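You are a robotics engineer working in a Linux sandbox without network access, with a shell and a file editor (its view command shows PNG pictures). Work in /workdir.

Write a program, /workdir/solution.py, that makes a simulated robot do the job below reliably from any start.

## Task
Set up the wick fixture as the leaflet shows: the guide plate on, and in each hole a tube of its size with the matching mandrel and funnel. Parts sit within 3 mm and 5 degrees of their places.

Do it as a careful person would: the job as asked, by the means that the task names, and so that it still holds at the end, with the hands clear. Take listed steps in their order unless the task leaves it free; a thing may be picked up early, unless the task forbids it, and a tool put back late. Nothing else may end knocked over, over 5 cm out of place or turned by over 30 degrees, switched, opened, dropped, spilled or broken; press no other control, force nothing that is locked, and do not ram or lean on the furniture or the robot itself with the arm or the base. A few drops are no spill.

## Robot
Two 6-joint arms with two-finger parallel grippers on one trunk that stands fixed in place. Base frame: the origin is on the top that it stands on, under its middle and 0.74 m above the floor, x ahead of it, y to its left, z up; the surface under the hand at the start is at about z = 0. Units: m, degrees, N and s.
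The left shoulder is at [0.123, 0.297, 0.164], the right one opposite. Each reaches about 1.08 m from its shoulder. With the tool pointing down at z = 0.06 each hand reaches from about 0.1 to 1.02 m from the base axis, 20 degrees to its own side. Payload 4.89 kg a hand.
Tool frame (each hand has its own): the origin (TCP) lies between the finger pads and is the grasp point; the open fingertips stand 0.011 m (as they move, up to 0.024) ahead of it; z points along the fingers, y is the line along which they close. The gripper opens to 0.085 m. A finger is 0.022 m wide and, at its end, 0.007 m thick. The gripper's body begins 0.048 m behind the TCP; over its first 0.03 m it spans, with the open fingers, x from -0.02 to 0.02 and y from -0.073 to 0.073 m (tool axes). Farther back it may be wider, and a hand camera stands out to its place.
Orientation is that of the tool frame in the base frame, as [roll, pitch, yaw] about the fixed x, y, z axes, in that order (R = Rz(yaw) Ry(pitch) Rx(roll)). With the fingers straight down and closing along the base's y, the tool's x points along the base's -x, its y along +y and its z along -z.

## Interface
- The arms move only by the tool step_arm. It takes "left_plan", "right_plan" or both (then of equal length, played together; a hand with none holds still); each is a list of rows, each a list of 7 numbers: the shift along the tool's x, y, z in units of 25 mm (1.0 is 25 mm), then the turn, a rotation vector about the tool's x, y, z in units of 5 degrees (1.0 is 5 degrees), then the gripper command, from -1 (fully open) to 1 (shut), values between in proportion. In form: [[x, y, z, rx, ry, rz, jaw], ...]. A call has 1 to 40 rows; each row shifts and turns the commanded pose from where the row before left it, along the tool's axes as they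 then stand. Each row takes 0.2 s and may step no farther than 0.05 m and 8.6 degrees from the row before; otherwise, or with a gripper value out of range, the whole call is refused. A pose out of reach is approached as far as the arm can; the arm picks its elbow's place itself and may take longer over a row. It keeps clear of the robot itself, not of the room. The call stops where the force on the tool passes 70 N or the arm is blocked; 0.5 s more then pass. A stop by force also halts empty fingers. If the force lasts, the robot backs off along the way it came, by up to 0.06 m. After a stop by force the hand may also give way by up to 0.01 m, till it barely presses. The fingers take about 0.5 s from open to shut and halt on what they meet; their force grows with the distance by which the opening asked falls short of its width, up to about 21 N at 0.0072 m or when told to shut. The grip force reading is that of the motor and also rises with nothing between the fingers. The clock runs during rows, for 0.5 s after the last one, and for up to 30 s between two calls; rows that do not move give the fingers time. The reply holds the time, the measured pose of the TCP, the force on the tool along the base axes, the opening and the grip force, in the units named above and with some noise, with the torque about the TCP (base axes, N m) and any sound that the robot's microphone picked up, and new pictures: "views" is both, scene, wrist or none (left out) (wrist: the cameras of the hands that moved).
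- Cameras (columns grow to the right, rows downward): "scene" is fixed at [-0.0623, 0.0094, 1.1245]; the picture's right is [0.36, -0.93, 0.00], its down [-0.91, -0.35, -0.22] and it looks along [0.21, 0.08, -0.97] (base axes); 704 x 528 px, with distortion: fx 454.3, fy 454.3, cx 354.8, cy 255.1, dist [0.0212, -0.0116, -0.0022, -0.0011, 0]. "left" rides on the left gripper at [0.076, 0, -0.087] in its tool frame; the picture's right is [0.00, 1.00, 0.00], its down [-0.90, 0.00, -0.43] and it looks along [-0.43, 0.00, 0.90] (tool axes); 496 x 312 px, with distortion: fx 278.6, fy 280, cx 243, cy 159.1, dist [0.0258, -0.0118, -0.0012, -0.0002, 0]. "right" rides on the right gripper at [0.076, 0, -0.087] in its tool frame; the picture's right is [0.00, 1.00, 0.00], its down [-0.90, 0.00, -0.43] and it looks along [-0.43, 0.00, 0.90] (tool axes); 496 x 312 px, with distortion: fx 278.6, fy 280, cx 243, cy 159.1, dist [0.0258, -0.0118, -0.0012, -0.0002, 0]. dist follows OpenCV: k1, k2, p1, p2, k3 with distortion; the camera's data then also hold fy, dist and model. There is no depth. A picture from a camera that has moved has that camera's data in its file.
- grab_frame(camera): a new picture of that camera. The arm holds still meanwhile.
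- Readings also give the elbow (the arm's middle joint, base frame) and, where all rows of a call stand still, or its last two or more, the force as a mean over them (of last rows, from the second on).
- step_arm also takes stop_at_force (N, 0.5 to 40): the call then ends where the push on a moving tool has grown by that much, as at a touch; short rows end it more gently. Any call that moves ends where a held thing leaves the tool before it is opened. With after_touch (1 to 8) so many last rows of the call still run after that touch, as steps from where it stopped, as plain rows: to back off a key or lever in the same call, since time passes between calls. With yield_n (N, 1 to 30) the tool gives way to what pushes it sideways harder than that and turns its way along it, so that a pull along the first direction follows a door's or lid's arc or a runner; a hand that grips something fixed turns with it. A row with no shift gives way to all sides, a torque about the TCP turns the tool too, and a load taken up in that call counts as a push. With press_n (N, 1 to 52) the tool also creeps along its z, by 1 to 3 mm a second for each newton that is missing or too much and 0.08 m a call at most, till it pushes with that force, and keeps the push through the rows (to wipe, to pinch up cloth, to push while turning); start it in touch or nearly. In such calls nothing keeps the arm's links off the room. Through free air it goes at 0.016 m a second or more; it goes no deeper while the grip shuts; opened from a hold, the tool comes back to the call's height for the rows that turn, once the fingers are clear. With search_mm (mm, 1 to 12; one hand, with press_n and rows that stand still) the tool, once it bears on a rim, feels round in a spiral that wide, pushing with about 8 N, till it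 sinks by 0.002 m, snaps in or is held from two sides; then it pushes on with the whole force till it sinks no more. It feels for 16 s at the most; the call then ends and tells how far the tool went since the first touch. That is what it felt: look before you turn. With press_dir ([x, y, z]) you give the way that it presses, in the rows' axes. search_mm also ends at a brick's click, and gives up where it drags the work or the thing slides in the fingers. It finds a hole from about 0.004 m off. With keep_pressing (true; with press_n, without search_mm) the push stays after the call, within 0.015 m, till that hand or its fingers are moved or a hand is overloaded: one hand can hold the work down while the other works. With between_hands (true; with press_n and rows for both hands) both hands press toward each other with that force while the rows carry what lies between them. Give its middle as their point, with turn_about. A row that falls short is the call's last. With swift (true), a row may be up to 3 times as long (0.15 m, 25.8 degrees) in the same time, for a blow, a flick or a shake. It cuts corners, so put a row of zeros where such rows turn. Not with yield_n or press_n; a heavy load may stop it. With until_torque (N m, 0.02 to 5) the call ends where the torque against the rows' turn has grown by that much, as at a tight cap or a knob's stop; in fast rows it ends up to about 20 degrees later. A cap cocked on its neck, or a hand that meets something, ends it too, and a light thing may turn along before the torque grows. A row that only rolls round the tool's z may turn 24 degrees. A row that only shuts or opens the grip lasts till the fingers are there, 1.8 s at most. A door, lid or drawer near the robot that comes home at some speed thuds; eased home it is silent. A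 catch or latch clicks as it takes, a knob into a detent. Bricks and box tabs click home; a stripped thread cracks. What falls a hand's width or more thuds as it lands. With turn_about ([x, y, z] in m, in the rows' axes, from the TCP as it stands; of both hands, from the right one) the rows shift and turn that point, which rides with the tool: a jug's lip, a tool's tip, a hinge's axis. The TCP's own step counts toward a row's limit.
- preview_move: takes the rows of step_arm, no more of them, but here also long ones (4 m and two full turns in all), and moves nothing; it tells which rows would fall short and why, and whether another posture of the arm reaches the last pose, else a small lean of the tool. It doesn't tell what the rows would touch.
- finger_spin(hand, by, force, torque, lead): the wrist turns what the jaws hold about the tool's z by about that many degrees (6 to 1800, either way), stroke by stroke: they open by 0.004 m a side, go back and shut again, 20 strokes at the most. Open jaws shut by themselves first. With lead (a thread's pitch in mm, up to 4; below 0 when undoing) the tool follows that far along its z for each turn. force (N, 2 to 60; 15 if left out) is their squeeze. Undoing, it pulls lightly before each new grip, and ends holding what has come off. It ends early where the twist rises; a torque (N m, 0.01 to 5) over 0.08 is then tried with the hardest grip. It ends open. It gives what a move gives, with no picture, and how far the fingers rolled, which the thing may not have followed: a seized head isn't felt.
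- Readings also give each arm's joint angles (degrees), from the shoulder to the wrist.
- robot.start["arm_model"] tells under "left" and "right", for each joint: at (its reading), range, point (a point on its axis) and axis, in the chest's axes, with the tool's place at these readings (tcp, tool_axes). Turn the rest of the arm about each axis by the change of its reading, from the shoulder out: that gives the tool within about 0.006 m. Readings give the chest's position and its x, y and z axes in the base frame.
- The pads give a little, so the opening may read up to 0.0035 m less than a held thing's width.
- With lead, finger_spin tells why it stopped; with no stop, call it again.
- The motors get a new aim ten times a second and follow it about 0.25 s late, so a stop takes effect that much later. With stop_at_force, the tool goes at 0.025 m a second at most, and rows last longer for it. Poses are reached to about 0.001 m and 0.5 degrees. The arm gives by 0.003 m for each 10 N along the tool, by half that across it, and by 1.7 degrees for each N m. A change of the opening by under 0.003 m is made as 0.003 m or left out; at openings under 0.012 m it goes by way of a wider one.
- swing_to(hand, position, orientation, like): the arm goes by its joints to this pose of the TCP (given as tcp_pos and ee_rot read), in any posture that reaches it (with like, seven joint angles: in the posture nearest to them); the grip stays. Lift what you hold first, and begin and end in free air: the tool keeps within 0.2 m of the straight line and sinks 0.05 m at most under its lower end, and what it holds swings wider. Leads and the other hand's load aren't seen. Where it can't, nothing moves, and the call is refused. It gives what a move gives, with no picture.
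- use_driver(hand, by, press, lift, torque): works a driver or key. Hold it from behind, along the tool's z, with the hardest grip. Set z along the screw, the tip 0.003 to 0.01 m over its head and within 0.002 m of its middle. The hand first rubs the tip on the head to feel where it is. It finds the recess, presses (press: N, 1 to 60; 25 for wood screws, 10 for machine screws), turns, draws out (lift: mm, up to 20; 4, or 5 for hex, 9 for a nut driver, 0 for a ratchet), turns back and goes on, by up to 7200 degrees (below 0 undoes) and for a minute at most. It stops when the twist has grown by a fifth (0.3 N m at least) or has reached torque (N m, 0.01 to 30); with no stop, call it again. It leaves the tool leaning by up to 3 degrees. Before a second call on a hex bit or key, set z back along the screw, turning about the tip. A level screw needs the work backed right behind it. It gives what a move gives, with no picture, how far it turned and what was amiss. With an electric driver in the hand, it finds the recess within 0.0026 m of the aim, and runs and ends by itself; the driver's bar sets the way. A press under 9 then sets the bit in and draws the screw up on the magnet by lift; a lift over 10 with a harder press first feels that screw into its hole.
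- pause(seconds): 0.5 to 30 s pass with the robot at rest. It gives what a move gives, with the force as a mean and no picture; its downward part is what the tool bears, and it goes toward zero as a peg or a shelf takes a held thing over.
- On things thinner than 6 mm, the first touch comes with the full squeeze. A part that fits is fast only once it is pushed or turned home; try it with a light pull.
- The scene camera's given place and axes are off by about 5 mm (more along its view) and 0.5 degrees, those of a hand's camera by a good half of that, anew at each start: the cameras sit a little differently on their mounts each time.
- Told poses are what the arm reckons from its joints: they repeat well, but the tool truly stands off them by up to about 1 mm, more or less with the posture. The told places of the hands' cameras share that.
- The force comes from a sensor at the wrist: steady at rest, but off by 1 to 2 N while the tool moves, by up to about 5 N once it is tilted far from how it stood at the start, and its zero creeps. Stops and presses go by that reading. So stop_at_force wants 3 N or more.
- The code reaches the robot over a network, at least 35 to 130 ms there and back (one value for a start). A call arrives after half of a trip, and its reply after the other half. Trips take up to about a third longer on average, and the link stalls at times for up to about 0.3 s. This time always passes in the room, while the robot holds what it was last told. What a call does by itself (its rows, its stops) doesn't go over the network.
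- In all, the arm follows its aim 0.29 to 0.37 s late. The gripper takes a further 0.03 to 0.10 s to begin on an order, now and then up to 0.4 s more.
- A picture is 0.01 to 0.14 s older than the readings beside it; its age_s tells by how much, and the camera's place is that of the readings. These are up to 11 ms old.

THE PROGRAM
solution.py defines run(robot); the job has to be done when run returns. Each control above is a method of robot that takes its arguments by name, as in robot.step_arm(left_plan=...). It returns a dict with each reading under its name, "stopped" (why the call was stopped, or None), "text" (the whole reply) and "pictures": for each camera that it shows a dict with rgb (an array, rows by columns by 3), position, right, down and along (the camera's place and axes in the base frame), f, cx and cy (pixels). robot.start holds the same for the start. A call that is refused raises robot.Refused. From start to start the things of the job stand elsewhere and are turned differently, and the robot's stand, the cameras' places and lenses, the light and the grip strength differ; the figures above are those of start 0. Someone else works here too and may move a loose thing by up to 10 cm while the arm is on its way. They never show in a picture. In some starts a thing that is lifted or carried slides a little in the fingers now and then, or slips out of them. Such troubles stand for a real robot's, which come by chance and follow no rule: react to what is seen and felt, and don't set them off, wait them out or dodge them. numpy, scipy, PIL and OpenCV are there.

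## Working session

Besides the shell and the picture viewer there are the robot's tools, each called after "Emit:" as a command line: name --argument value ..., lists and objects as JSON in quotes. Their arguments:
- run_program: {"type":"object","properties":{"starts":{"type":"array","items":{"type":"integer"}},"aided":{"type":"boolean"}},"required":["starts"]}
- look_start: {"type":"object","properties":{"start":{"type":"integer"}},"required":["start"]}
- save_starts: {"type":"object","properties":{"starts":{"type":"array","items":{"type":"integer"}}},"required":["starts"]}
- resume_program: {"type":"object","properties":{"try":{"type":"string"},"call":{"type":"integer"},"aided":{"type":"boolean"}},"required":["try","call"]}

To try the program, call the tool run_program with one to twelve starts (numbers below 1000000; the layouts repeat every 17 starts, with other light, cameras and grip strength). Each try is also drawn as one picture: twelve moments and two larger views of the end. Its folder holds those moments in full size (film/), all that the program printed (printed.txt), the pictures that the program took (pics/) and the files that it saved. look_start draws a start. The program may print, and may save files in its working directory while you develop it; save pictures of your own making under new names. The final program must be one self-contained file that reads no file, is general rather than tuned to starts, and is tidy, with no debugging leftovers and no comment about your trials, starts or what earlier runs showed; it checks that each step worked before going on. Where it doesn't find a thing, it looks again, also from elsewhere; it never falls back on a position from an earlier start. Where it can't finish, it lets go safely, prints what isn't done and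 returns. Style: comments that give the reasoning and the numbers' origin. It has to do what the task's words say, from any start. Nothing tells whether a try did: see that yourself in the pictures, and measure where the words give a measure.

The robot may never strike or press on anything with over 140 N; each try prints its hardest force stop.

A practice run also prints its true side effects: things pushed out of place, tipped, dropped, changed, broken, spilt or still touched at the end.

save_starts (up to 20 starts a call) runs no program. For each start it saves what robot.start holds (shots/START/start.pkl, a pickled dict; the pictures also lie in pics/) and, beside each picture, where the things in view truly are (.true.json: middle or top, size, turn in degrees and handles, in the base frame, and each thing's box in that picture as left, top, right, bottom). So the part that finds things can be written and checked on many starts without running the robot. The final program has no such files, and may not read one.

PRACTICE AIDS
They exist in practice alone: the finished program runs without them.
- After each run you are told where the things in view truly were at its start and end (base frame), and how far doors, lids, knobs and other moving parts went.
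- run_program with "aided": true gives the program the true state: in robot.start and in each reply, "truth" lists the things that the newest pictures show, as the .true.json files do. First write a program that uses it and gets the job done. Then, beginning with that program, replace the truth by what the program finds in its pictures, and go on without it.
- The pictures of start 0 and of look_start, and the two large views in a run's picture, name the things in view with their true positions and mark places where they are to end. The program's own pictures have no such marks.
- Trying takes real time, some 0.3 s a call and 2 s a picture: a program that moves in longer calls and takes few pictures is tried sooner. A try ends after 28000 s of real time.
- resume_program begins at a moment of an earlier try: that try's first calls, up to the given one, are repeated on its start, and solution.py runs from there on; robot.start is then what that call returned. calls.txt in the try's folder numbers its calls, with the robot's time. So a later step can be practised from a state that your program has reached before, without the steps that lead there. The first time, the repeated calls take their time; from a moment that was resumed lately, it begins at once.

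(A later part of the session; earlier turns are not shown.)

```bash
cd /workdir && cat dev/p3_hand.py dev/p4_search.py
```

```text
# ------------------------------------------------------------------------------ moving a hand

ROOM_MARGIN = 0.012     # on the way; the places of things are known to a few millimetres
ROBOT_MARGIN = 0.005    # the model of the robot's own limits is good to about 4 mm
FULLY_OPEN = 0.085
STRIDE = 0.045          # a row may step 0.05 m


def between(start, end, stride, turn):
    """Even steps from one row of x, y, z, yaw, pitch, roll to another, without the first."""
    count = max(np.linalg.norm((end - start)[:3]) / stride, np.linalg.norm((end - start)[3:]) / turn, 1)
    return np.linspace(start, end, int(np.ceil(count)) + 1)[1:]


class Hand:
    """One arm with its gripper and camera."""

    def __init__(self, robot, side):
        self.robot, self.side = robot, side
        self.arm = Arm(robot.start["arm_model"][side]["point"][0])
        self._read(robot.start)
        self.aim = self.pose.copy()     # the commanded pose, from which the next rows count
        self.mount = Mount(inverse(self.pose) @ camera_frame(robot.start["pictures"][side]))
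        self.asked_opening = FULLY_OPEN
        self.block = None               # where this arm finds the fixture; each arm errs in its own way

    def _read(self, reply):
        roll, pitch, yaw = reply[self.side + "_ee_rot"]
        self.pose = frame(reply[self.side + "_tcp_pos"], yaw, pitch, roll)
        self.opening = reply[self.side + "_gripper_width"]
        self.force = np.array(reply[self.side + "_wrist_force"])

    def _rows(self, poses):
        steps = inverse(np.concatenate([self.aim[None], poses[:-1]])) @ poses
        turns = Rotation.from_matrix(steps[:, :3, :3]).as_rotvec(degrees=True)
        jaw = np.full((len(poses), 1), 1 - 2 * self.asked_opening / FULLY_OPEN)
        return np.hstack([steps[:, :3, 3] / 0.025, turns / 5, jaw]).tolist()

    def _play(self, poses, **options):
        reply = self.robot.step_arm(**{self.side + "_plan": self._rows(poses)}, **options)
        self._read(reply)
        self.aim = poses[-1].copy()
        return reply

    def coordinates(self, pose):
        """x, y, z, yaw, pitch, roll, with the yaw counted the way the last joint can turn."""
        yaw, pitch, roll = tool_angles(pose)
        bearing = np.degrees(self.arm.bearing(apply(pose, (0, 0, -Arm.REACH_BACK)))[0])
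        return np.array([*pose[:3, 3], bearing + wrap(yaw - bearing), pitch, roll])

    def _way(self, corners, stride):
        rows, last = [], self.coordinates(self.aim)
        for corner in corners:
            # The arm lags 0.3 s, so a still row keeps it from cutting the corner and lets it settle.
            rows += [*between(last, corner, stride, 8.0), corner]
            last = corner
        return tools(np.array(rows))

    def can_follow(self, corners):
        poses = self._way(corners, STRIDE)
        poses = poses[::-int(np.ceil(len(poses) / 40))][::-1]
        return "fall short" not in self.robot.preview_move(**{self.side + "_plan": self._rows(poses)})["text"]

    def follow(self, corners, stride=STRIDE):
        """Go through free air from corner to corner (rows of coordinates), stride metres a row."""
        poses = self._way(corners, stride)
        for first in range(0, len(poses), 40):
            self._arrive(poses[first:first + 40])
        if np.linalg.norm((poses[-1] - self.pose)[:3, 3]) > 1.5 * MM:
            self._arrive(poses[[-1, -1]])

    def _arrive(self, poses):
        reply = self._play(poses)
        error = inverse(self.aim) @ self.pose
        off, turn = np.linalg.norm(error[:3, 3]), Rotation.from_matrix(error[:3, :3]).as_rotvec(degrees=True)
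        if reply["stopped"] or off > 15 * MM or np.linalg.norm(turn) > 3:
            self.aim = self.pose.copy()
            raise Setback(reply["stopped"] or f"the {self.side} arm was held up on its way")
        # Each move lands about 0.3 mm and 0.3 degrees off, at random, so a running mean tells where
        # the command really is.  A larger miss is real: rows count in axes that are known no better.
        self.aim = self.aim @ nudge(np.r_[error[:3, 3] * (1.0 if off > 1.5 * MM else 0.3), 0.3 * turn])

    def line_to(self, pose, stride=0.03):
        start, end = self.coordinates(self.aim), self.coordinates(pose)
        end[3] = start[3] + wrap(end[3] - start[3])
        self.follow([end], stride)

    def feel(self, shift, force, stride=4 * MM):
        """Shift slowly till the push grows by force; tells whether the whole way was free."""
        start = self.aim
        count = int(np.clip(np.ceil(np.linalg.norm(shift) / stride), 1, 40))
        poses = np.array([shifted(start, np.multiply(shift, row / count)) for row in range(1, count + 1)])
        if not self._play(poses, stop_at_force=force)["stopped"]:
            return True
        way = unit(np.asarray(shift, float))
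        self.aim = shifted(start, way * (way @ (self.pose - start)[:3, 3]))
        return False

    def search(self, force, width):
        """Press straight down and feel round in a spiral till what is held sinks."""
        reply = self._play(np.array([self.aim] * 2), press_n=force, search_mm=width / MM,
                           press_dir=(-self.aim[2, :3]).tolist())
        self.aim = self.pose.copy() if reply["stopped"] else shifted(self.aim, (self.pose - self.aim)[:3, 3])

    def grip(self, opening):
        self.asked_opening = opening
        self._play(self.aim[None])

    @property
    def holding(self):
        """Fingers that were told to shut stay open by at least the thinnest part's 6.6 mm."""
        return self.asked_opening == 0 and self.opening > 0.004

    def look(self):
        return View(self.robot.grab_frame(camera=self.side)["pictures"][self.side], self.mount, self.opening)


def route(start, goal, gaps):
    """Corners of a clear way between two rows of coordinates, or None.

    gaps(poses) gives the gaps to the room and to the robot.  Near its ends a way may be as tight
    as they are.  Plain ways are tried first; then trees are grown from both ends till they meet.
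    """
    ends = np.array([start, goal])
    end_gaps = np.array(gaps(tools(ends)))
    margins = np.array([[ROOM_MARGIN], [ROBOT_MARGIN]])
    scale = np.array([1, 1, 1, 0.0015, 0.003, 0.003])       # metres that a degree counts for

    def clear(first, second):
        rows = between(first, second, 0.010, 3.0)
        from_ends = np.linalg.norm((rows[:, None] - ends) * scale, axis=-1)
        needed = np.minimum(margins, (end_gaps[:, None] - 2 * MM + 0.1 * from_ends).min(-1))
        return bool((np.array(gaps(tools(rows))) > needed).all())

    def straighten(corners):
        way, here = [], 0
        while here < len(corners) - 1:
            here = next(there for there in range(len(corners) - 1, here, -1)
                        if there == here + 1 or clear(corners[here], corners[there]))
            way.append(corners[here])
        return way

    if clear(start, goal):
        return [goal]
    for height in max(start[2], goal[2]) + np.array([0.001, 0.03, 0.06, 0.10, 0.15, 0.22]):
        corners = [start, np.r_[start[:2], height, start[3:]], np.r_[goal[:2], height, goal[3:]], goal]
        if all(clear(*leg) for leg in zip(corners, corners[1:])):
            return straighten(corners)

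    chance = np.random.default_rng(0)
    low = ends.min(0) - (0.12, 0.12, 0.0, 30, 0, 0)
    high = ends.max(0) + (0.20, 0.12, 0.20, 30, 0, 0)
    trees = [[start]], [[goal]]
    for attempt in range(500):
        own, other = trees[attempt % 2], trees[1 - attempt % 2]
        sample = chance.uniform(low, high)
        branch = min(own, key=lambda way: np.linalg.norm((way[-1] - sample) * scale))
        step = sample - branch[-1]
        corner = branch[-1] + step * min(1.0, chance.uniform(0.03, 0.2) / np.linalg.norm(step * scale))
        if clear(branch[-1], corner):
            own.append(branch + [corner])
            meeting = min(other, key=lambda way: np.linalg.norm((way[-1] - corner) * scale))
            if clear(corner, meeting[-1]):
                corners = own[-1] + meeting[::-1]
                return straighten(corners[::-1] if attempt % 2 else corners)
    return None


# ------------------------------------------------------------------- searching the whole table

CELL = 3 * MM           # two pixels of a survey picture
CORNER = np.array([-0.20, -0.76])
CELLS = (540, 360)      # rows along y, columns along x: all that the arms can reach ahead


def from_above(views, height, measure):
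    """Map measure(image) onto a level plane: its mean over the views that see each cell, and which are seen."""
    rows, columns = np.indices(CELLS)
    plane = np.stack([CORNER[0] + CELL * columns, CORNER[1] + CELL * rows, np.full(CELLS, height)], axis=-1)
    total, count = 0, np.zeros(CELLS, np.float32)
    for view in views:
        pixels, _, shown = view.shows(apply(inverse(view.camera), plane))
        # Blur first, so that a close picture's fine detail is not sampled at random.
        blur = 0.4 * CELL * view.focal[0] / max(view.camera[2, 3] - height, 0.05)
        flat = cv2.remap(cv2.GaussianBlur(view.image, (0, 0), blur), pixels.astype(np.float32), None,
                         cv2.INTER_LINEAR, borderMode=cv2.BORDER_REPLICATE)
        total, count = total + shown * measure(flat), count + shown
    return total / np.maximum(count, 1), (count > 0).astype(np.float32)


def peaks(scores, count, apart):
    """Indices of the highest local maxima, at least apart metres from each other."""
    scores, found = scores.copy(), []
    rows, columns = np.indices(CELLS)
    for _ in range(count):
        row, column = np.unravel_index(scores.argmax(), CELLS)
        found.append((row, column))
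        scores[np.hypot(rows - row, columns - column) < apart / CELL] = -np.inf
    return found


def cell_place(cell):
    return CORNER + CELL * np.array(cell[::-1])


def edge_map(views, height):
    return from_above(views, height, lambda flat: edge_field(flat, 1.0))


def bar_candidates(edge_maps, edges, height, count):
    """The places on a map of edges where an outline fits best."""
    found, seen = map(fft.fft2, edge_maps)
    best, best_yaw = np.full(CELLS, -1.0), np.zeros(CELLS)
    for yaw in range(0, 180, 2):
        points, tangents = (apply(frame(yaw=yaw), part) for part in np.hsplit(edges, 2))
        cells = tuple(np.round(-points[:, 1::-1] / CELL).astype(int).T)
        template, where = np.zeros(CELLS, np.complex64), np.zeros(CELLS, np.float32)
        np.add.at(template, cells, -(tangents[:, 0] - 1j * tangents[:, 1]) ** 2)
        np.add.at(where, cells, 1)
        # Up to a quarter of the outline may be hidden without loss.
        scores = (fft.ifft2(found * fft.fft2(template)).real
                  / np.maximum(fft.ifft2(seen * fft.fft2(where)).real, 0.75 * len(edges)))
        best_yaw[scores > best] = yaw
        best = np.maximum(best, scores)
    return [frame((*cell_place(cell), height), best_yaw[cell]) for cell in peaks(best, count, 0.025)]


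def find_bars(views, shape, count):
    """Poses and scores of a bar lying on the table, best first, each at a place of its own."""
    matches = [best_match(views, shape, around(pose, x=(0.006, 0.002), y=(0.004, 0.002), yaw=(2, 1)))
               for pose in bar_candidates(edge_map(views, shape.size[2]), shape.top_edges(), shape.size[2], count)]
    found = []
    for pose, score in sorted(matches, key=lambda match: -match[1]):
        if all((np.abs(inverse(other) @ pose)[:2, 3] > shape.size[:2]).any() for other, _ in found):
            found.append((pose, score))
    return found


def lying(shape, place, yaw, slope=0.0):
    """The pose of a round part on its side, its middle over place, its top toward yaw and raised by slope."""
    rise, run = np.sin(np.radians(slope)), np.cos(np.radians(slope))
    height = max(radius * run + (shape.length / 2 - along) * rise for along, radius in shape.profile)
    return frame((*place[:2], height), yaw, 90 - slope) @ frame((0, 0, -shape.length / 2))


def find_fallen_rods(views, earlier, shape, count):
    """Poses of a rod that lies or leans where the earlier pictures show none, best first."""
    outline = Bar((shape.length, 2 * shape.radius, 0)).top_edges()
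    found = []
    for height in (shape.radius, 0.022):        # flat, or with one end on the fixture or a rack
        now, seen = edge_map(views, height)
        for pose in bar_candidates((now - edge_map(earlier, height)[0], seen), outline, height, count):
            pose, score = max((best_match(views, shape, around(lying(shape, pose[:3, 3], heading(pose[:2, 0]), slope), frame(pose[:3, 3], heading(pose[:2, 0])),
                                                               x=(0.012, 0.006), y=(0.010, 0.002), yaw=(9, 1.5)), blur=1.0)
                               for slope in range(-30, 31, 6)), key=lambda match: match[1])
            found.append((score - max(best_match(earlier, shape, [pose], blur=1.0)[1], 0), pose))
    dbg("   fallen", [(round(score, 2), _fmt(pose)) for score, pose in sorted(found, key=lambda pair: -pair[0])])  #D
    return [pose for score, pose in sorted(found, key=lambda pair: -pair[0]) if score > 0.15]


def tint(image, red):
    """How red, or else how blue, each pixel is; copper and grey give about 0."""
    reds, greens, blues = np.moveaxis(image, -1, 0)
    excess = reds - 2.2 * greens + 0.4 * blues if red else blues - 0.9 * greens - 0.9 * reds
    return np.clip(4 * excess / (reds + greens + blues + 40), 0, 1)


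def spot_map(views, height, red, size):
    """Spots of a colour at a height, less their surroundings, so that a large coloured thing gives none."""
    colour, _ = from_above(views, height, lambda flat: tint(flat, red))
    return ndimage.gaussian_filter(colour, size / CELL) - 2 * ndimage.gaussian_filter(colour, 4 * size / CELL)


def funnel_candidates(views, wide, count):
    """Places and strengths of spots like a funnel: the wide ones are red, the narrow ones blue."""
    spots = spot_map(views, 0.018, wide, 0.008)
    return [(cell_place(cell), spots[cell]) for cell in peaks(spots, count, 0.025)]


# The funnels printed on the leaflet: height up the sheet, and places across it (mm) of red and blue ones.
PRINTED = ((67, (-93, -159), (-115, -137)), (101, (57, -7), (35, 14)), (128, (117,), (158,)))


def find_leaflet(views):
    """The frame at the middle of the leaflet's foot, with x to its back, and the share of its spots seen."""
    marks = []
    for height, *places in PRINTED:
        for red, across in zip((True, False), places):
            points = apply(frame(pitch=SHEET_LEAN), [(0, place * MM, height * MM) for place in across])
            spots = np.clip(spot_map(views, points[0, 2] + 2 * MM, red, 0.005), 0, None)
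            marks += [(point, np.tanh(spots / 0.05)) for point in points]
    best = np.eye(4), 0.0
    for yaw in np.arange(-45, 45.1, 1.0):
        scores = np.mean([np.roll(spots, np.round(-apply(frame(yaw=yaw), point)[1::-1] / CELL).astype(int), (0, 1))
                          for point, spots in marks], axis=0)
        if scores.max() > best[1]:
            best = frame((*cell_place(np.unravel_index(scores.argmax(), CELLS)), 0), yaw), float(scores.max())
    return best
```

```bash
cd /workdir && cat dev/p5_place.py dev/p6_sight.py
```

```text
# ---------------------------------------------------------------- what is known of the table

@dataclass(eq=False)
class Part:
    kind: str
    wide: bool
    pose: np.ndarray
    seat: int = None        # which of SEATS it has been put in; the plate counts as in seat 0

    @property
    def shape(self):
        return PLATE if self.kind == "plate" else SHAPES[self.kind, self.wide]

    @property
    def width(self):
        return PLATE_SIZE[1] if self.kind == "plate" else 2 * self.shape.radius

    @property
    def middle(self):
        return apply(self.pose, (0, 0, 0 if self.kind == "plate" else self.shape.length / 2))

    @property
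    def is_rod(self):
        return self.kind in ("tube", "mandrel")

    def __str__(self):
        return "guide plate" if self.kind == "plate" else ("wide " if self.wide else "narrow ") + self.kind

    def solid(self):
        if self.kind == "plate":
            return bar_solid(self.pose, PLATE_SIZE)
        return cylinder(*apply(self.pose, [(0, 0, 0), (0, 0, self.shape.length)]), self.shape.radius)

    def balls(self, pose):
        """Rows of x, y, z, radius that fill the part at this pose."""
        if self.kind == "plate":
            centres = list(itertools.product(np.linspace(-0.115, 0.115, 20), (-0.012, 0, 0.012), [-0.005]))
            radii = np.full(len(centres), 0.0065)
        else:
            radius, length = self.shape.radius, self.shape.length
            heights = np.linspace(radius, length - radius, int(length / radius))
            centres, radii = heights[:, None] * UP, np.full(len(heights), 1.1 * radius)
        return np.column_stack([apply(pose, centres), radii])


def leaflet_solids(leaflet):
    """The sheet in strips, each as thick as the stand behind it, and the stand's foot."""
    strip = SHEET_HEIGHT / 6
    sheet = [Solid(leaflet @ frame(pitch=SHEET_LEAN) @ frame((0.025, 0, (row + 0.5) * strip + 2 * MM)),
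                   (0.027, SHEET_WIDTH / 2, strip / 2)) for row in range(6)]
    return sheet + [Solid(leaflet @ frame((0.6 * STAND_DEPTH, 0, 0.04)), (0.4 * STAND_DEPTH, SHEET_WIDTH / 2, 0.04))]


def rack_holes(rack):
    return [rack @ frame((seat, 0, RACK_FLOOR - RACK_SIZE[2])) for seat in SEATS]


def copper(views, rack):
    """How much redder than blue the rods in a rack look."""
    points = np.vstack([apply(hole, np.linspace(0.05, 0.10, 12)[:, None] * UP) for hole in rack_holes(rack)])
    colours = []
    for view in views:
        _, index, shown = view.shows(apply(inverse(view.camera), points))
        colours.append(view.image[index][shown])
    red, green, blue = np.vstack(colours).T
    return float(np.mean((red - blue) / (red + green + blue + 40)))


PARKED = (0.44, 0.50, 0.36, 0, 0)
# Where the left hand takes its survey pictures (x, y, z, yaw, pitch); the right one mirrors it.
# All are above the leaflet.  The second round sees what the arms and the leaflet hide in the first.
ROUNDS = (((0.38, 0.52, 0.36, 0, 35), (0.50, 0.45, 0.36, 0, 20), (0.44, 0.12, 0.36, 0, 10), (0.32, 0.14, 0.36, 0, 35)),
          ((0.30, 0.58, 0.36, -20, 35), (0.56, 0.52, 0.36, 0, 15), (0.58, 0.30, 0.36, 0, 15),
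           (0.30, 0.28, 0.34, -70, 10), (0.20, 0.14, 0.33, -20, 30), (0.34, -0.04, 0.33, 0, 30)))


class Workplace:
    """The two hands, and the things that they have to find and keep clear of."""

    def __init__(self, robot):
        self.hands = [Hand(robot, side) for side in ("left", "right")]
        self.troubles = Setback, robot.Refused
        self.leaflet = self.block = None
        self.racks, self.parts, self.first_views = [], [], []

    def room(self, without=()):
        """Everything on the table as solids; what has not been found yet may be anywhere."""
        # The table is 1.2 m wide with the fixture in its middle, and furniture stands 0.2 m off its end.
        middle, half = (0.0, 0.68) if self.block is None else (self.block[1, 3], 0.77)
        solids = [Solid(frame((0.9, middle + side * (half + 0.5), 0)), (0.65, 0.5, 0.55)) for side in (-1, 1)]
        if self.leaflet is None:
            return solids + [Solid(frame((0.80, 0, 0)), (0.45, 1.0, 0.27))]
        # It ends some 0.16 m behind the stand's middle; things as tall as the leaflet stand beyond.
        solids += leaflet_solids(self.leaflet) + [Solid(shifted(frame(self.leaflet[:3, 3]), (0.78, 0, 0)), (0.50, 1.5, 0.27))]
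        if not self.parts:
            return solids       # till the parts are found, the hands stay above the tallest of them
        solids += [bar_solid(self.block, BLOCK_SIZE)] + [bar_solid(rack, RACK_SIZE) for rack in self.racks]
        solids += [cylinder(*apply(self.block, [(post, 0, 0), (post, 0, PIN_TOP - BLOCK_SIZE[2])]), 0.006) for post in POSTS]
        return solids + [part.solid() for part in self.parts if part not in without]

    def other(self, hand):
        return self.hands[1 - self.hands.index(hand)]

    def station(self, hand, station):
        x, y, z, yaw, pitch = station
        return tool((x, y * hand.arm.inward, z), yaw * hand.arm.inward, pitch)

    def gap(self, hand, poses, opening, without=(), load=None):
        """For each pose, the least gap to anything while the other arm is parked."""
        other = self.other(hand)
        robot = MAST + other.arm.solids(self.station(other, PARKED), FULLY_OPEN)
        room_gap, robot_gap = hand.arm.gaps(np.asarray(poses), opening, self.room(without), robot, load)
        return np.minimum(room_gap, robot_gap)

    def go(self, hand, pose, without=(), load=None):
        """Bring a hand to a pose by a clear way."""
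        other = self.other(hand)
        room, robot = self.room(without), MAST + other.arm.solids(other.pose, other.opening)
        # The robot has the last word on how near it may come to itself; if it objects, keep farther off.
        for slack in (0.0, 0.025, 0.05):
            way = route(hand.coordinates(hand.aim), hand.coordinates(pose),
                        lambda poses: hand.arm.gaps(poses, hand.opening, room, robot, load) - np.array([[0], [slack]]))
            if way is not None and hand.can_follow(way):
                return hand.follow(way)
            dbg("   no way", hand.side, slack, way is None)  #D
        raise NoWay(f"the {hand.side} arm finds no clear way")

    def park(self, hand):
        pose = self.station(hand, PARKED)
        if np.linalg.norm((hand.aim - pose)[:3]) > 0.02:
            self.go(hand, pose)

    def call(self, hand):
        """Give the table to this hand."""
        self.park(self.other(hand))

    def look(self, hand, without=()):
        """A picture in which whatever stands in front of other things is marked, save these parts."""
        view, other = hand.look(), self.other(hand)
        # Of its own arm, a camera can see the links from the base to the forearm.
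        view.hide_solids(MAST[:4] + hand.arm.solids(hand.pose, hand.opening, 0.01)[:5]
                         + other.arm.solids(other.pose, other.opening, 0.01)[:-1])
        view.hide_hand(other.pose, other.opening)
        if self.leaflet is not None:
            view.hide_solids(leaflet_solids(self.leaflet))
        for part in self.parts:
            if part not in without and part.kind != "plate":
                balls = part.balls(part.pose)
                view.hide_balls(balls[:, :3], balls[:, 3])
        return view

    def look_at(self, hand, target, pitches, without=(), earlier=(), dislike=lambda sights: 0, drop=0.0):
        """A picture of a point from the best free place; none if there is no such place.

        It is taken from another side than the earlier ones.  dislike rates lines of sight, and
        the other hand keeps room to go down by drop.
        """
        choices = np.array(list(itertools.product(range(-180, 180, 10), pitches, (0.21, 0.25, 0.30))))
        poses = tools(np.column_stack([np.zeros((len(choices), 3)), choices[:, :2], np.zeros(len(choices))]))
        cameras = poses @ hand.mount.told
        sights = cameras[:, :3, 2]
        poses[:, :3, 3] = target - cameras[:, :3, 3] - choices[:, 2:] * sights
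        # With the wrist near the arm's own axis, the elbow swings far for a small move.
        wrists = np.linalg.norm((poses[:, :3, 3] - Arm.REACH_BACK * poses[:, :3, 2] - hand.arm.base)[:, :2], axis=1)
        costs = dislike(sights) + 20 * choices[:, 2] + 0.05 * np.abs(choices[:, 1] - pitches[0]) + 30 * np.maximum(0.25 - wrists, 0)
        for view in earlier:
            costs[sights @ view.camera[:3, 2] > np.cos(np.radians(28))] = np.inf
        other = self.other(hand)
        robot = MAST + [solid for depth in (0, drop) for solid in other.arm.solids(shifted(other.pose, -depth * UP), other.opening)]
        costs[np.min(hand.arm.gaps(poses, FULLY_OPEN, self.room(), robot), axis=0) < 1.5 * ROOM_MARGIN] = np.inf
        for index in np.argsort(costs)[:min(np.isfinite(costs).sum(), 12):4]:
            with suppress(NoWay):
                self.go(hand, poses[index])
                if hand.asked_opening < FULLY_OPEN:
                    hand.grip(FULLY_OPEN)
                return [self.look(hand, without)]
        return []

    def look_round(self, hand, stations, without=()):
        self.call(hand)
        views = []
        for station in stations:
            with suppress(NoWay):
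                self.go(hand, self.station(hand, station))
                views.append(self.look(hand, without))
        return views

    def survey(self):
        """Find everything, and learn how both cameras sit."""
        for hand in self.hands:
            if hand.aim[2, 3] < PARKED[2]:
                hand.line_to(shifted(hand.aim, (PARKED[2] - hand.aim[2, 3]) * UP))
        # The hand that is farther out on its own side parks first.
        hands = sorted(self.hands, key=lambda hand: hand.aim[1, 3] * hand.arm.inward)
        views = []
        for stations in ROUNDS:
            for hand in hands:
                views += self.look_round(hand, stations)
            try:
                if self.block is None:
                    self.find_fixture(views, hands[::-1])
                return self.find_parts(views)
            except Setback as setback:
                dbg("survey setback", setback)  #D
                failure = setback
        raise failure

    def find_fixture(self, views, hands):
        leaflet, share = find_leaflet(views)
        dbg("leaflet", leaflet, share)  #D
        if share < 0.25:
            raise Setback("the leaflet was not found")
        self.leaflet = leaflet
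        for view in views:
            view.hide_solids(leaflet_solids(leaflet))
        block, score = find_bars(views, BLOCK, 6)[0]
        dbg("block", block, score)  #D
        if score < 0.4:
            raise Setback("the fixture was not found")
        for hand in hands:
            hand.block = self.calibrate(hand, block)
        self.block = hands[0].block

    def calibrate(self, hand, block):
        """Turning and tilting the hand over the block tells the camera's own error from the block's place."""
        self.call(hand)
        side = hand.arm.inward
        poses = np.array([tool(block[:3, 3], side * yaw, pitch) @ frame((0, 0, -ahead)) for yaw, pitch, ahead
                          in ((0, 35, 0.19), (50, 0, 0.15), (0, -20, 0.20), (-40, 0, 0.26), (-110, 0, 0.15), (-40, 0, 0.14))])
        views = []
        for pose in poses[self.gap(hand, poses, FULLY_OPEN) > ROBOT_MARGIN]:
            with suppress(NoWay):
                self.go(hand, pose)
                views.append(self.look(hand))
        if len(views) < 3:
            raise Setback(f"the {hand.side} hand cannot look at the fixture")
        block, _ = best_match(views, BLOCK, around(block, x=(0.008, 0.002), y=(0.008, 0.002), yaw=(2, 1)), blur=3)
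        block, support = calibrate(views, block)
        dbg("calibrated", hand.side, len(views), block, support, hand.mount.fix)  #D
        if support < 0.6:
            raise Setback("the fixture does not look as it should")
        return block

    def find_parts(self, views):
        # Long straight edges abound, so a rack is known by the rods that stand in it.
        stem = SHAPES["tube", False].sunk(RACK_SIZE[2])
        racks = [(np.mean([best_match(views, stem, around(hole, x=(0.003, 0.001), y=(0.003, 0.001)), blur=1.0)[1]
                           for hole in rack_holes(rack)]), rack) for rack, _ in find_bars(views, RACK, 24)[:6]]
        racks = sorted(racks, key=lambda pair: -pair[0])
        dbg("racks", np.array([r[0] for r in racks]), *[r[1] for r in racks[:2]], [copper(views, r[1]) for r in racks[:2]])  #D
        if len(racks) < 2 or racks[1][0] < 0.3:
            raise Setback("the racks were not found")
        racks = sorted((rack for _, rack in racks[:2]), key=lambda rack: -copper(views, rack))
        # A rod's size is told later, from close by; till then it counts as wide.
        parts = [Part(kind, True, hole) for kind, rack in zip(("tube", "mandrel"), racks) for hole in rack_holes(rack)]
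        for view in views:
            view.hide_solids([bar_solid(self.block, BLOCK_SIZE)] + [bar_solid(rack, RACK_SIZE) for rack in racks])
        plates = [match for match in find_bars(views, PLATE, 16) if np.linalg.norm((match[0] - self.block)[:2, 3]) > 0.04]
        dbg("plate", plates[0][0], [round(s, 2) for _, s in plates[:3]])  #D
        if not plates or plates[0][1] < 0.45:
            raise Setback("the guide plate was not found")
        parts.append(Part("plate", True, plates[0][0]))
        for wide in (True, False):
            for place, strength in funnel_candidates(views, wide, 2):
                dbg("funnel", wide, place, strength)  #D
                if strength < 0.15:
                    raise Setback("a funnel was not found")
                parts.append(Part("funnel", wide, frame((*place, 0))))
        self.racks, self.parts, self.first_views = racks, parts, views


# ------------------------------------------------------------------------ seeing where a part is

@dataclass
class Kind:
    """How a kind of part is held and where it ends."""
    grip_depth: float       # how far below its top the fingertips go
    seated: float           # height of its origin in the finished fixture
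    entry: float            # height of its origin when it just touches what it goes into or onto
    push: float             # N that end a careful descent; the reading wanders by 2 N


# In the leaflet's order.
KINDS = {"plate": Kind(0.0075, PLATE_TOP, PIN_TOP + PLATE_SIZE[2], 6.0),
         "tube": Kind(0.027, 0.008, PLATE_TOP, 5.0),
         "mandrel": Kind(0.022, 0.0205, 0.118, 4.0),
         "funnel": Kind(0.015, 0.108, 0.1455, 4.0)}
HOME = 0.0045           # whatever a part can catch on holds it at least 8 mm above its seat
SEEN = 0.33             # least score of a part that is there; a true fit scores 0.5 to 0.8
FROM_THE_SIDE, FROM_ABOVE = (-40, -30, -20), (15, 30, 0, -15)       # pitches of a hand that looks


class Sight(Workplace):
    """Measures parts on the table, in the fingers and in the fixture, and finds lost ones."""

    def in_seat(self, kind, seat=0):
        return next((part for part in self.parts if part.kind == kind and part.seat == seat), None)

    def free_seat(self, part):
        if part.kind == "plate":
            return 0
        return next((seat for seat, wide in enumerate(SEAT_IS_WIDE)
                     if wide == part.wide and not self.in_seat(part.kind, seat)), None)

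    def goal(self, block, part, seat):
        along = 0 if part.kind == "plate" else SEATS[seat]
        return block @ frame((along, 0, KINDS[part.kind].seated - BLOCK_SIZE[2]))

    def locate(self, views, part):
        """Fit a part that rests about where it was last seen; tells how well the pictures bear it out."""
        level = frame(part.middle, heading(part.pose[:2, 0]))
        if part.is_rod and lean(part.pose) < 10:
            # From above, a thin rod cannot be told to a millimetre; the hole that it stands in can.
            rack = min(self.racks, key=lambda rack: np.linalg.norm((rack - part.pose)[:2, 3]))
            if np.abs(inverse(rack) @ part.pose)[0, 3] > RACK_SIZE[0] / 2:
                return 1.0      # it stands in the fixture, where examine() has just measured it
            rack, _ = best_match(views, RACK, around(rack, x=(0.004, 0.001), y=(0.004, 0.001), yaw=(1, 1)))
            rack, support = fit(views, RACK, rack, (2, 2, 0.1, 0.05, 0.05, 1))
            part.pose = min(rack_holes(rack), key=lambda hole: np.linalg.norm((hole - part.pose)[:2, 3]))
        else:
            turn = 0 if part.kind == "funnel" else 2
            grid = around(part.pose, level, x=(0.010, 0.001), y=(0.010, 0.001), yaw=(turn, 1))
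            pose, _ = best_match(views, part.shape, grid, stay=0.03)
            part.pose, support = fit(views, part.shape, pose, (3, 3, 0.1, 0.05, 0.05, 2), level)
        dbg("  located", part, part.pose, support, truth_of(part))  #D
        return support

    def watch(self, hand, part, seat, earlier=()):
        """The other hand's picture of a part in this hand or in its seat, from the side."""
        def dislike(sights):
            # Best is a look along the jaws' line, about which the part can swing, and not along the row of seats.
            level = unit(sights * (1, 1, 0))
            return 10 * (1 - np.abs(level @ hand.aim[:3, 1])) + 30 * np.maximum(np.abs(level @ self.block[:3, 0]) - 0.88, 0)

        drop = part.pose[2, 3] - KINDS[part.kind].seated
        return self.look_at(self.other(hand), shifted(part.pose, 0.02 * UP)[:3, 3], FROM_THE_SIDE,
                            [part, self.in_seat("tube", seat)], earlier, dislike, drop)

    def in_hand(self, hand, views, part):
        """Where a part now sits in the fingers, and its score.

        It can slide and swing between the pads, but not across them.
        """
        pads = hand.pose @ frame((0, 0, fingertip(hand.opening) - PAD))
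        spread = (1.5, 0.7, 1, 0.5, 1, 0.5)
        near = dict(x=(0.002, 0.0005), z=(0.003, 0.001), pitch=(1.5, 0.5))
        stayed = settle(views, part.shape, around(part.pose, pads, **near), spread, pads)
        far, _ = best_match(views, part.shape, around(part.pose, pads, x=(0.008, 0.002), z=(0.012, 0.003), pitch=(30, 1)), stay=0.1)
        slid = settle(views, part.shape, around(far, pads, **near), spread, pads)
        # Reflections in the metal can pass for a slide, so one has to fit clearly better.
        pose, score = slid if slid[1] > stayed[1] + 0.03 else stayed
        dbg("  in hand", inverse(pads) @ pose @ inverse(part.pose) @ pads, stayed[1], slid[1], "opening", hand.opening, len(views), truth_of(part, pose))  #D
        return pose, score

    def sight_seat(self, hand, views, part, seat):
        """The part's goal as these pictures show it, from the thing that it goes into or onto."""
        goal = self.goal(hand.block, part, seat)
        if part.kind == "plate":
            return goal         # the block is fixed, and each arm has measured it
        if part.kind == "tube":
            pose, support = fit(views, PLATE, self.in_seat("plate").pose, (1, 1, 0.1, 0.05, 0.05, 0.3))
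            goal[:2, 3] = apply(pose, (SEATS[seat], 0, 0))[:2]
        else:
            tube = self.in_seat("tube", seat)
            shape = self.outside_seat(tube)
            pose, _ = best_match(views, shape, around(self.goal(hand.block, tube, seat), x=(0.002, 0.0005), y=(0.002, 0.0005)))
            pose, support = fit(views, shape, pose, (1, 1, 0.1, 0.3, 0.3, 0.05), pose @ frame(shape.length * UP), (2, 1.5, 1.5))
            goal[:2, 3] = apply(pose, shape.length * UP)[:2]
        dbg("  seat", goal, support, (goal - self.goal(hand.block, part, seat))[:2, 3] * 1000)  #D
        # The play in the holes is about a millimetre, so the block alone does where the view is poor.
        return goal if support > 0.5 else self.goal(hand.block, part, seat)

    def outside_seat(self, part):
        """What shows of a part that is home."""
        kind = KINDS[part.kind]
        return part.shape.sunk(kind.entry - kind.seated) if part.is_rod else part.shape

    def at_seat(self, views, part, goal):
        """The pose and score of a part that is home or has caught a little above."""
        grid = around(shifted(goal, 0.006 * UP), x=(0.002, 0.001), y=(0.002, 0.001), z=(0.009, 0.001))
        pose, _ = best_match(views, self.outside_seat(part), grid, blur=1.0)
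        return settle(views, self.outside_seat(part), [pose], (0.7, 0.7, 1, 0.5, 0.5, 0.5))

    def is_home(self, part, goal, pose, score):
        error = inverse(goal) @ pose
        dbg("check", part, error, score, truth_of(part, pose))  #D
        return score > SEEN and np.linalg.norm(error[:2, 3]) < 3 * MM and abs(error[2, 3]) < HOME and lean(error) < 4

    # -- finding a part again

    def resting_poses(self, views, part, guess):
        """The best pose and its score for each way in which a part may rest near a guess."""
        shape, middle = part.shape, Part(part.kind, part.wide, guess).middle
        level = frame(middle, heading(guess[:2, 0]))
        if part.kind == "plate":
            grid = around(guess, x=(0.010, 0.002), y=(0.010, 0.002), yaw=(3, 1))
            return [settle(views, shape, grid, (3, 3, 0.1, 0.05, 0.05, 2))]
        if part.kind == "funnel":
            # On its side it rests on its skirt and its rim, which tips it by 10 degrees.
            ways = [frame((*middle[:2], 0)), frame((*middle[:2], shape.length), pitch=180)]
            ways += [lying(shape, middle, yaw, 10) for yaw in range(0, 360, 15)]
            return [settle(views, shape, around(way, level, x=(0.014, 0.002), y=(0.014, 0.002)), (2, 2, 0.1, 0.05, 0.05, 8), level)
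                    for way in ways]
        if lean(guess) < 10:
            grid = around(guess, x=(0.002, 0.001), y=(0.002, 0.001), pitch=(2, 1), roll=(2, 1))
            return [(guess, best_match(views, shape.sunk(RACK_SIZE[2]), grid, blur=1.0)[1])]
        yaw, slope = heading(guess[:2, 2]), 90 - lean(guess)
        pose, _ = max((best_match(views, shape, around(lying(shape, middle, yaw, slope + more), level, x=(0.016, 0.004),
                                                       y=(0.008, 0.002), yaw=(6, 1.5))) for more in range(-9, 10, 3)),
                      key=lambda match: match[1])
        pose, _ = fit(views, shape, pose, (2, 2, 0.1, 0.05, 2, 2), frame(Part(part.kind, part.wide, pose).middle, yaw))
        # Only its ends tell how it lies lengthwise and which of them is the point.
        turned = pose @ frame(shape.length * UP, roll=180)
        return [best_match(views, shape, around(way, z=(0.020, 0.0005)), blur=1.0) for way in (pose, turned)]

    def examine(self, part, guess, seat=None):
        """Look closely from three sides whether a part is about there, or in that seat, and how."""
        part.pose = guess
        target = part.middle + (0.03 * UP if part.is_rod and lean(guess) < 10 else 0)
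        for hand in sorted(self.hands, key=lambda hand: -target[1] * hand.arm.inward):
            self.call(hand)
            views = []
            for _ in range(3):
                views += self.look_at(hand, target, FROM_ABOVE if seat is None else FROM_THE_SIDE + (0,), [part], views)
            if len(views) > 1:
                break
        else:
            return False
        if seat is None:
            pose, score = max(self.resting_poses(views, part, guess), key=lambda match: match[1])
        else:
            pose, score = self.at_seat(views, part, guess)
            part.seat = seat if self.is_home(part, guess, pose, score) else None
        dbg("examined", part, pose, lean(pose), score, len(views), truth_of(part, pose))  #D
        part.pose = pose
        return score > SEEN

    def guesses(self, views, part):
        """Where pictures from high above suggest a part, best first."""
        for view in views:
            view.hide_solids([bar_solid(self.block, BLOCK_SIZE)] + [bar_solid(rack, RACK_SIZE) for rack in self.racks])
        if part.kind == "plate":
            return [pose for pose, score in find_bars(views, PLATE, 16)[:3] if score > 0.3]
        if part.kind == "funnel":
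            return [frame((*place, 0)) for place, strength in funnel_candidates(views, part.wide, 3) if strength > 0.1]
        return find_fallen_rods(views, self.first_views, part.shape, 3)[:3]

    def find_again(self, part, near_seat):
        """Look where a part was to go, where it last rested, and then over the whole table."""
        last, seat = part.pose, self.free_seat(part)
        if near_seat and seat is not None and self.examine(part, self.goal(self.block, part, seat), seat):
            return
        if last[2, 3] < 0.05 and self.examine(part, last):
            return
        views = []
        for stations in ROUNDS:
            for hand in self.hands:
                views += self.look_round(hand, stations, [part])
            if any(self.examine(part, guess) for guess in self.guesses(views, part)):
                return
        part.pose = last
        raise Setback(f"the {part} is not to be found")
```

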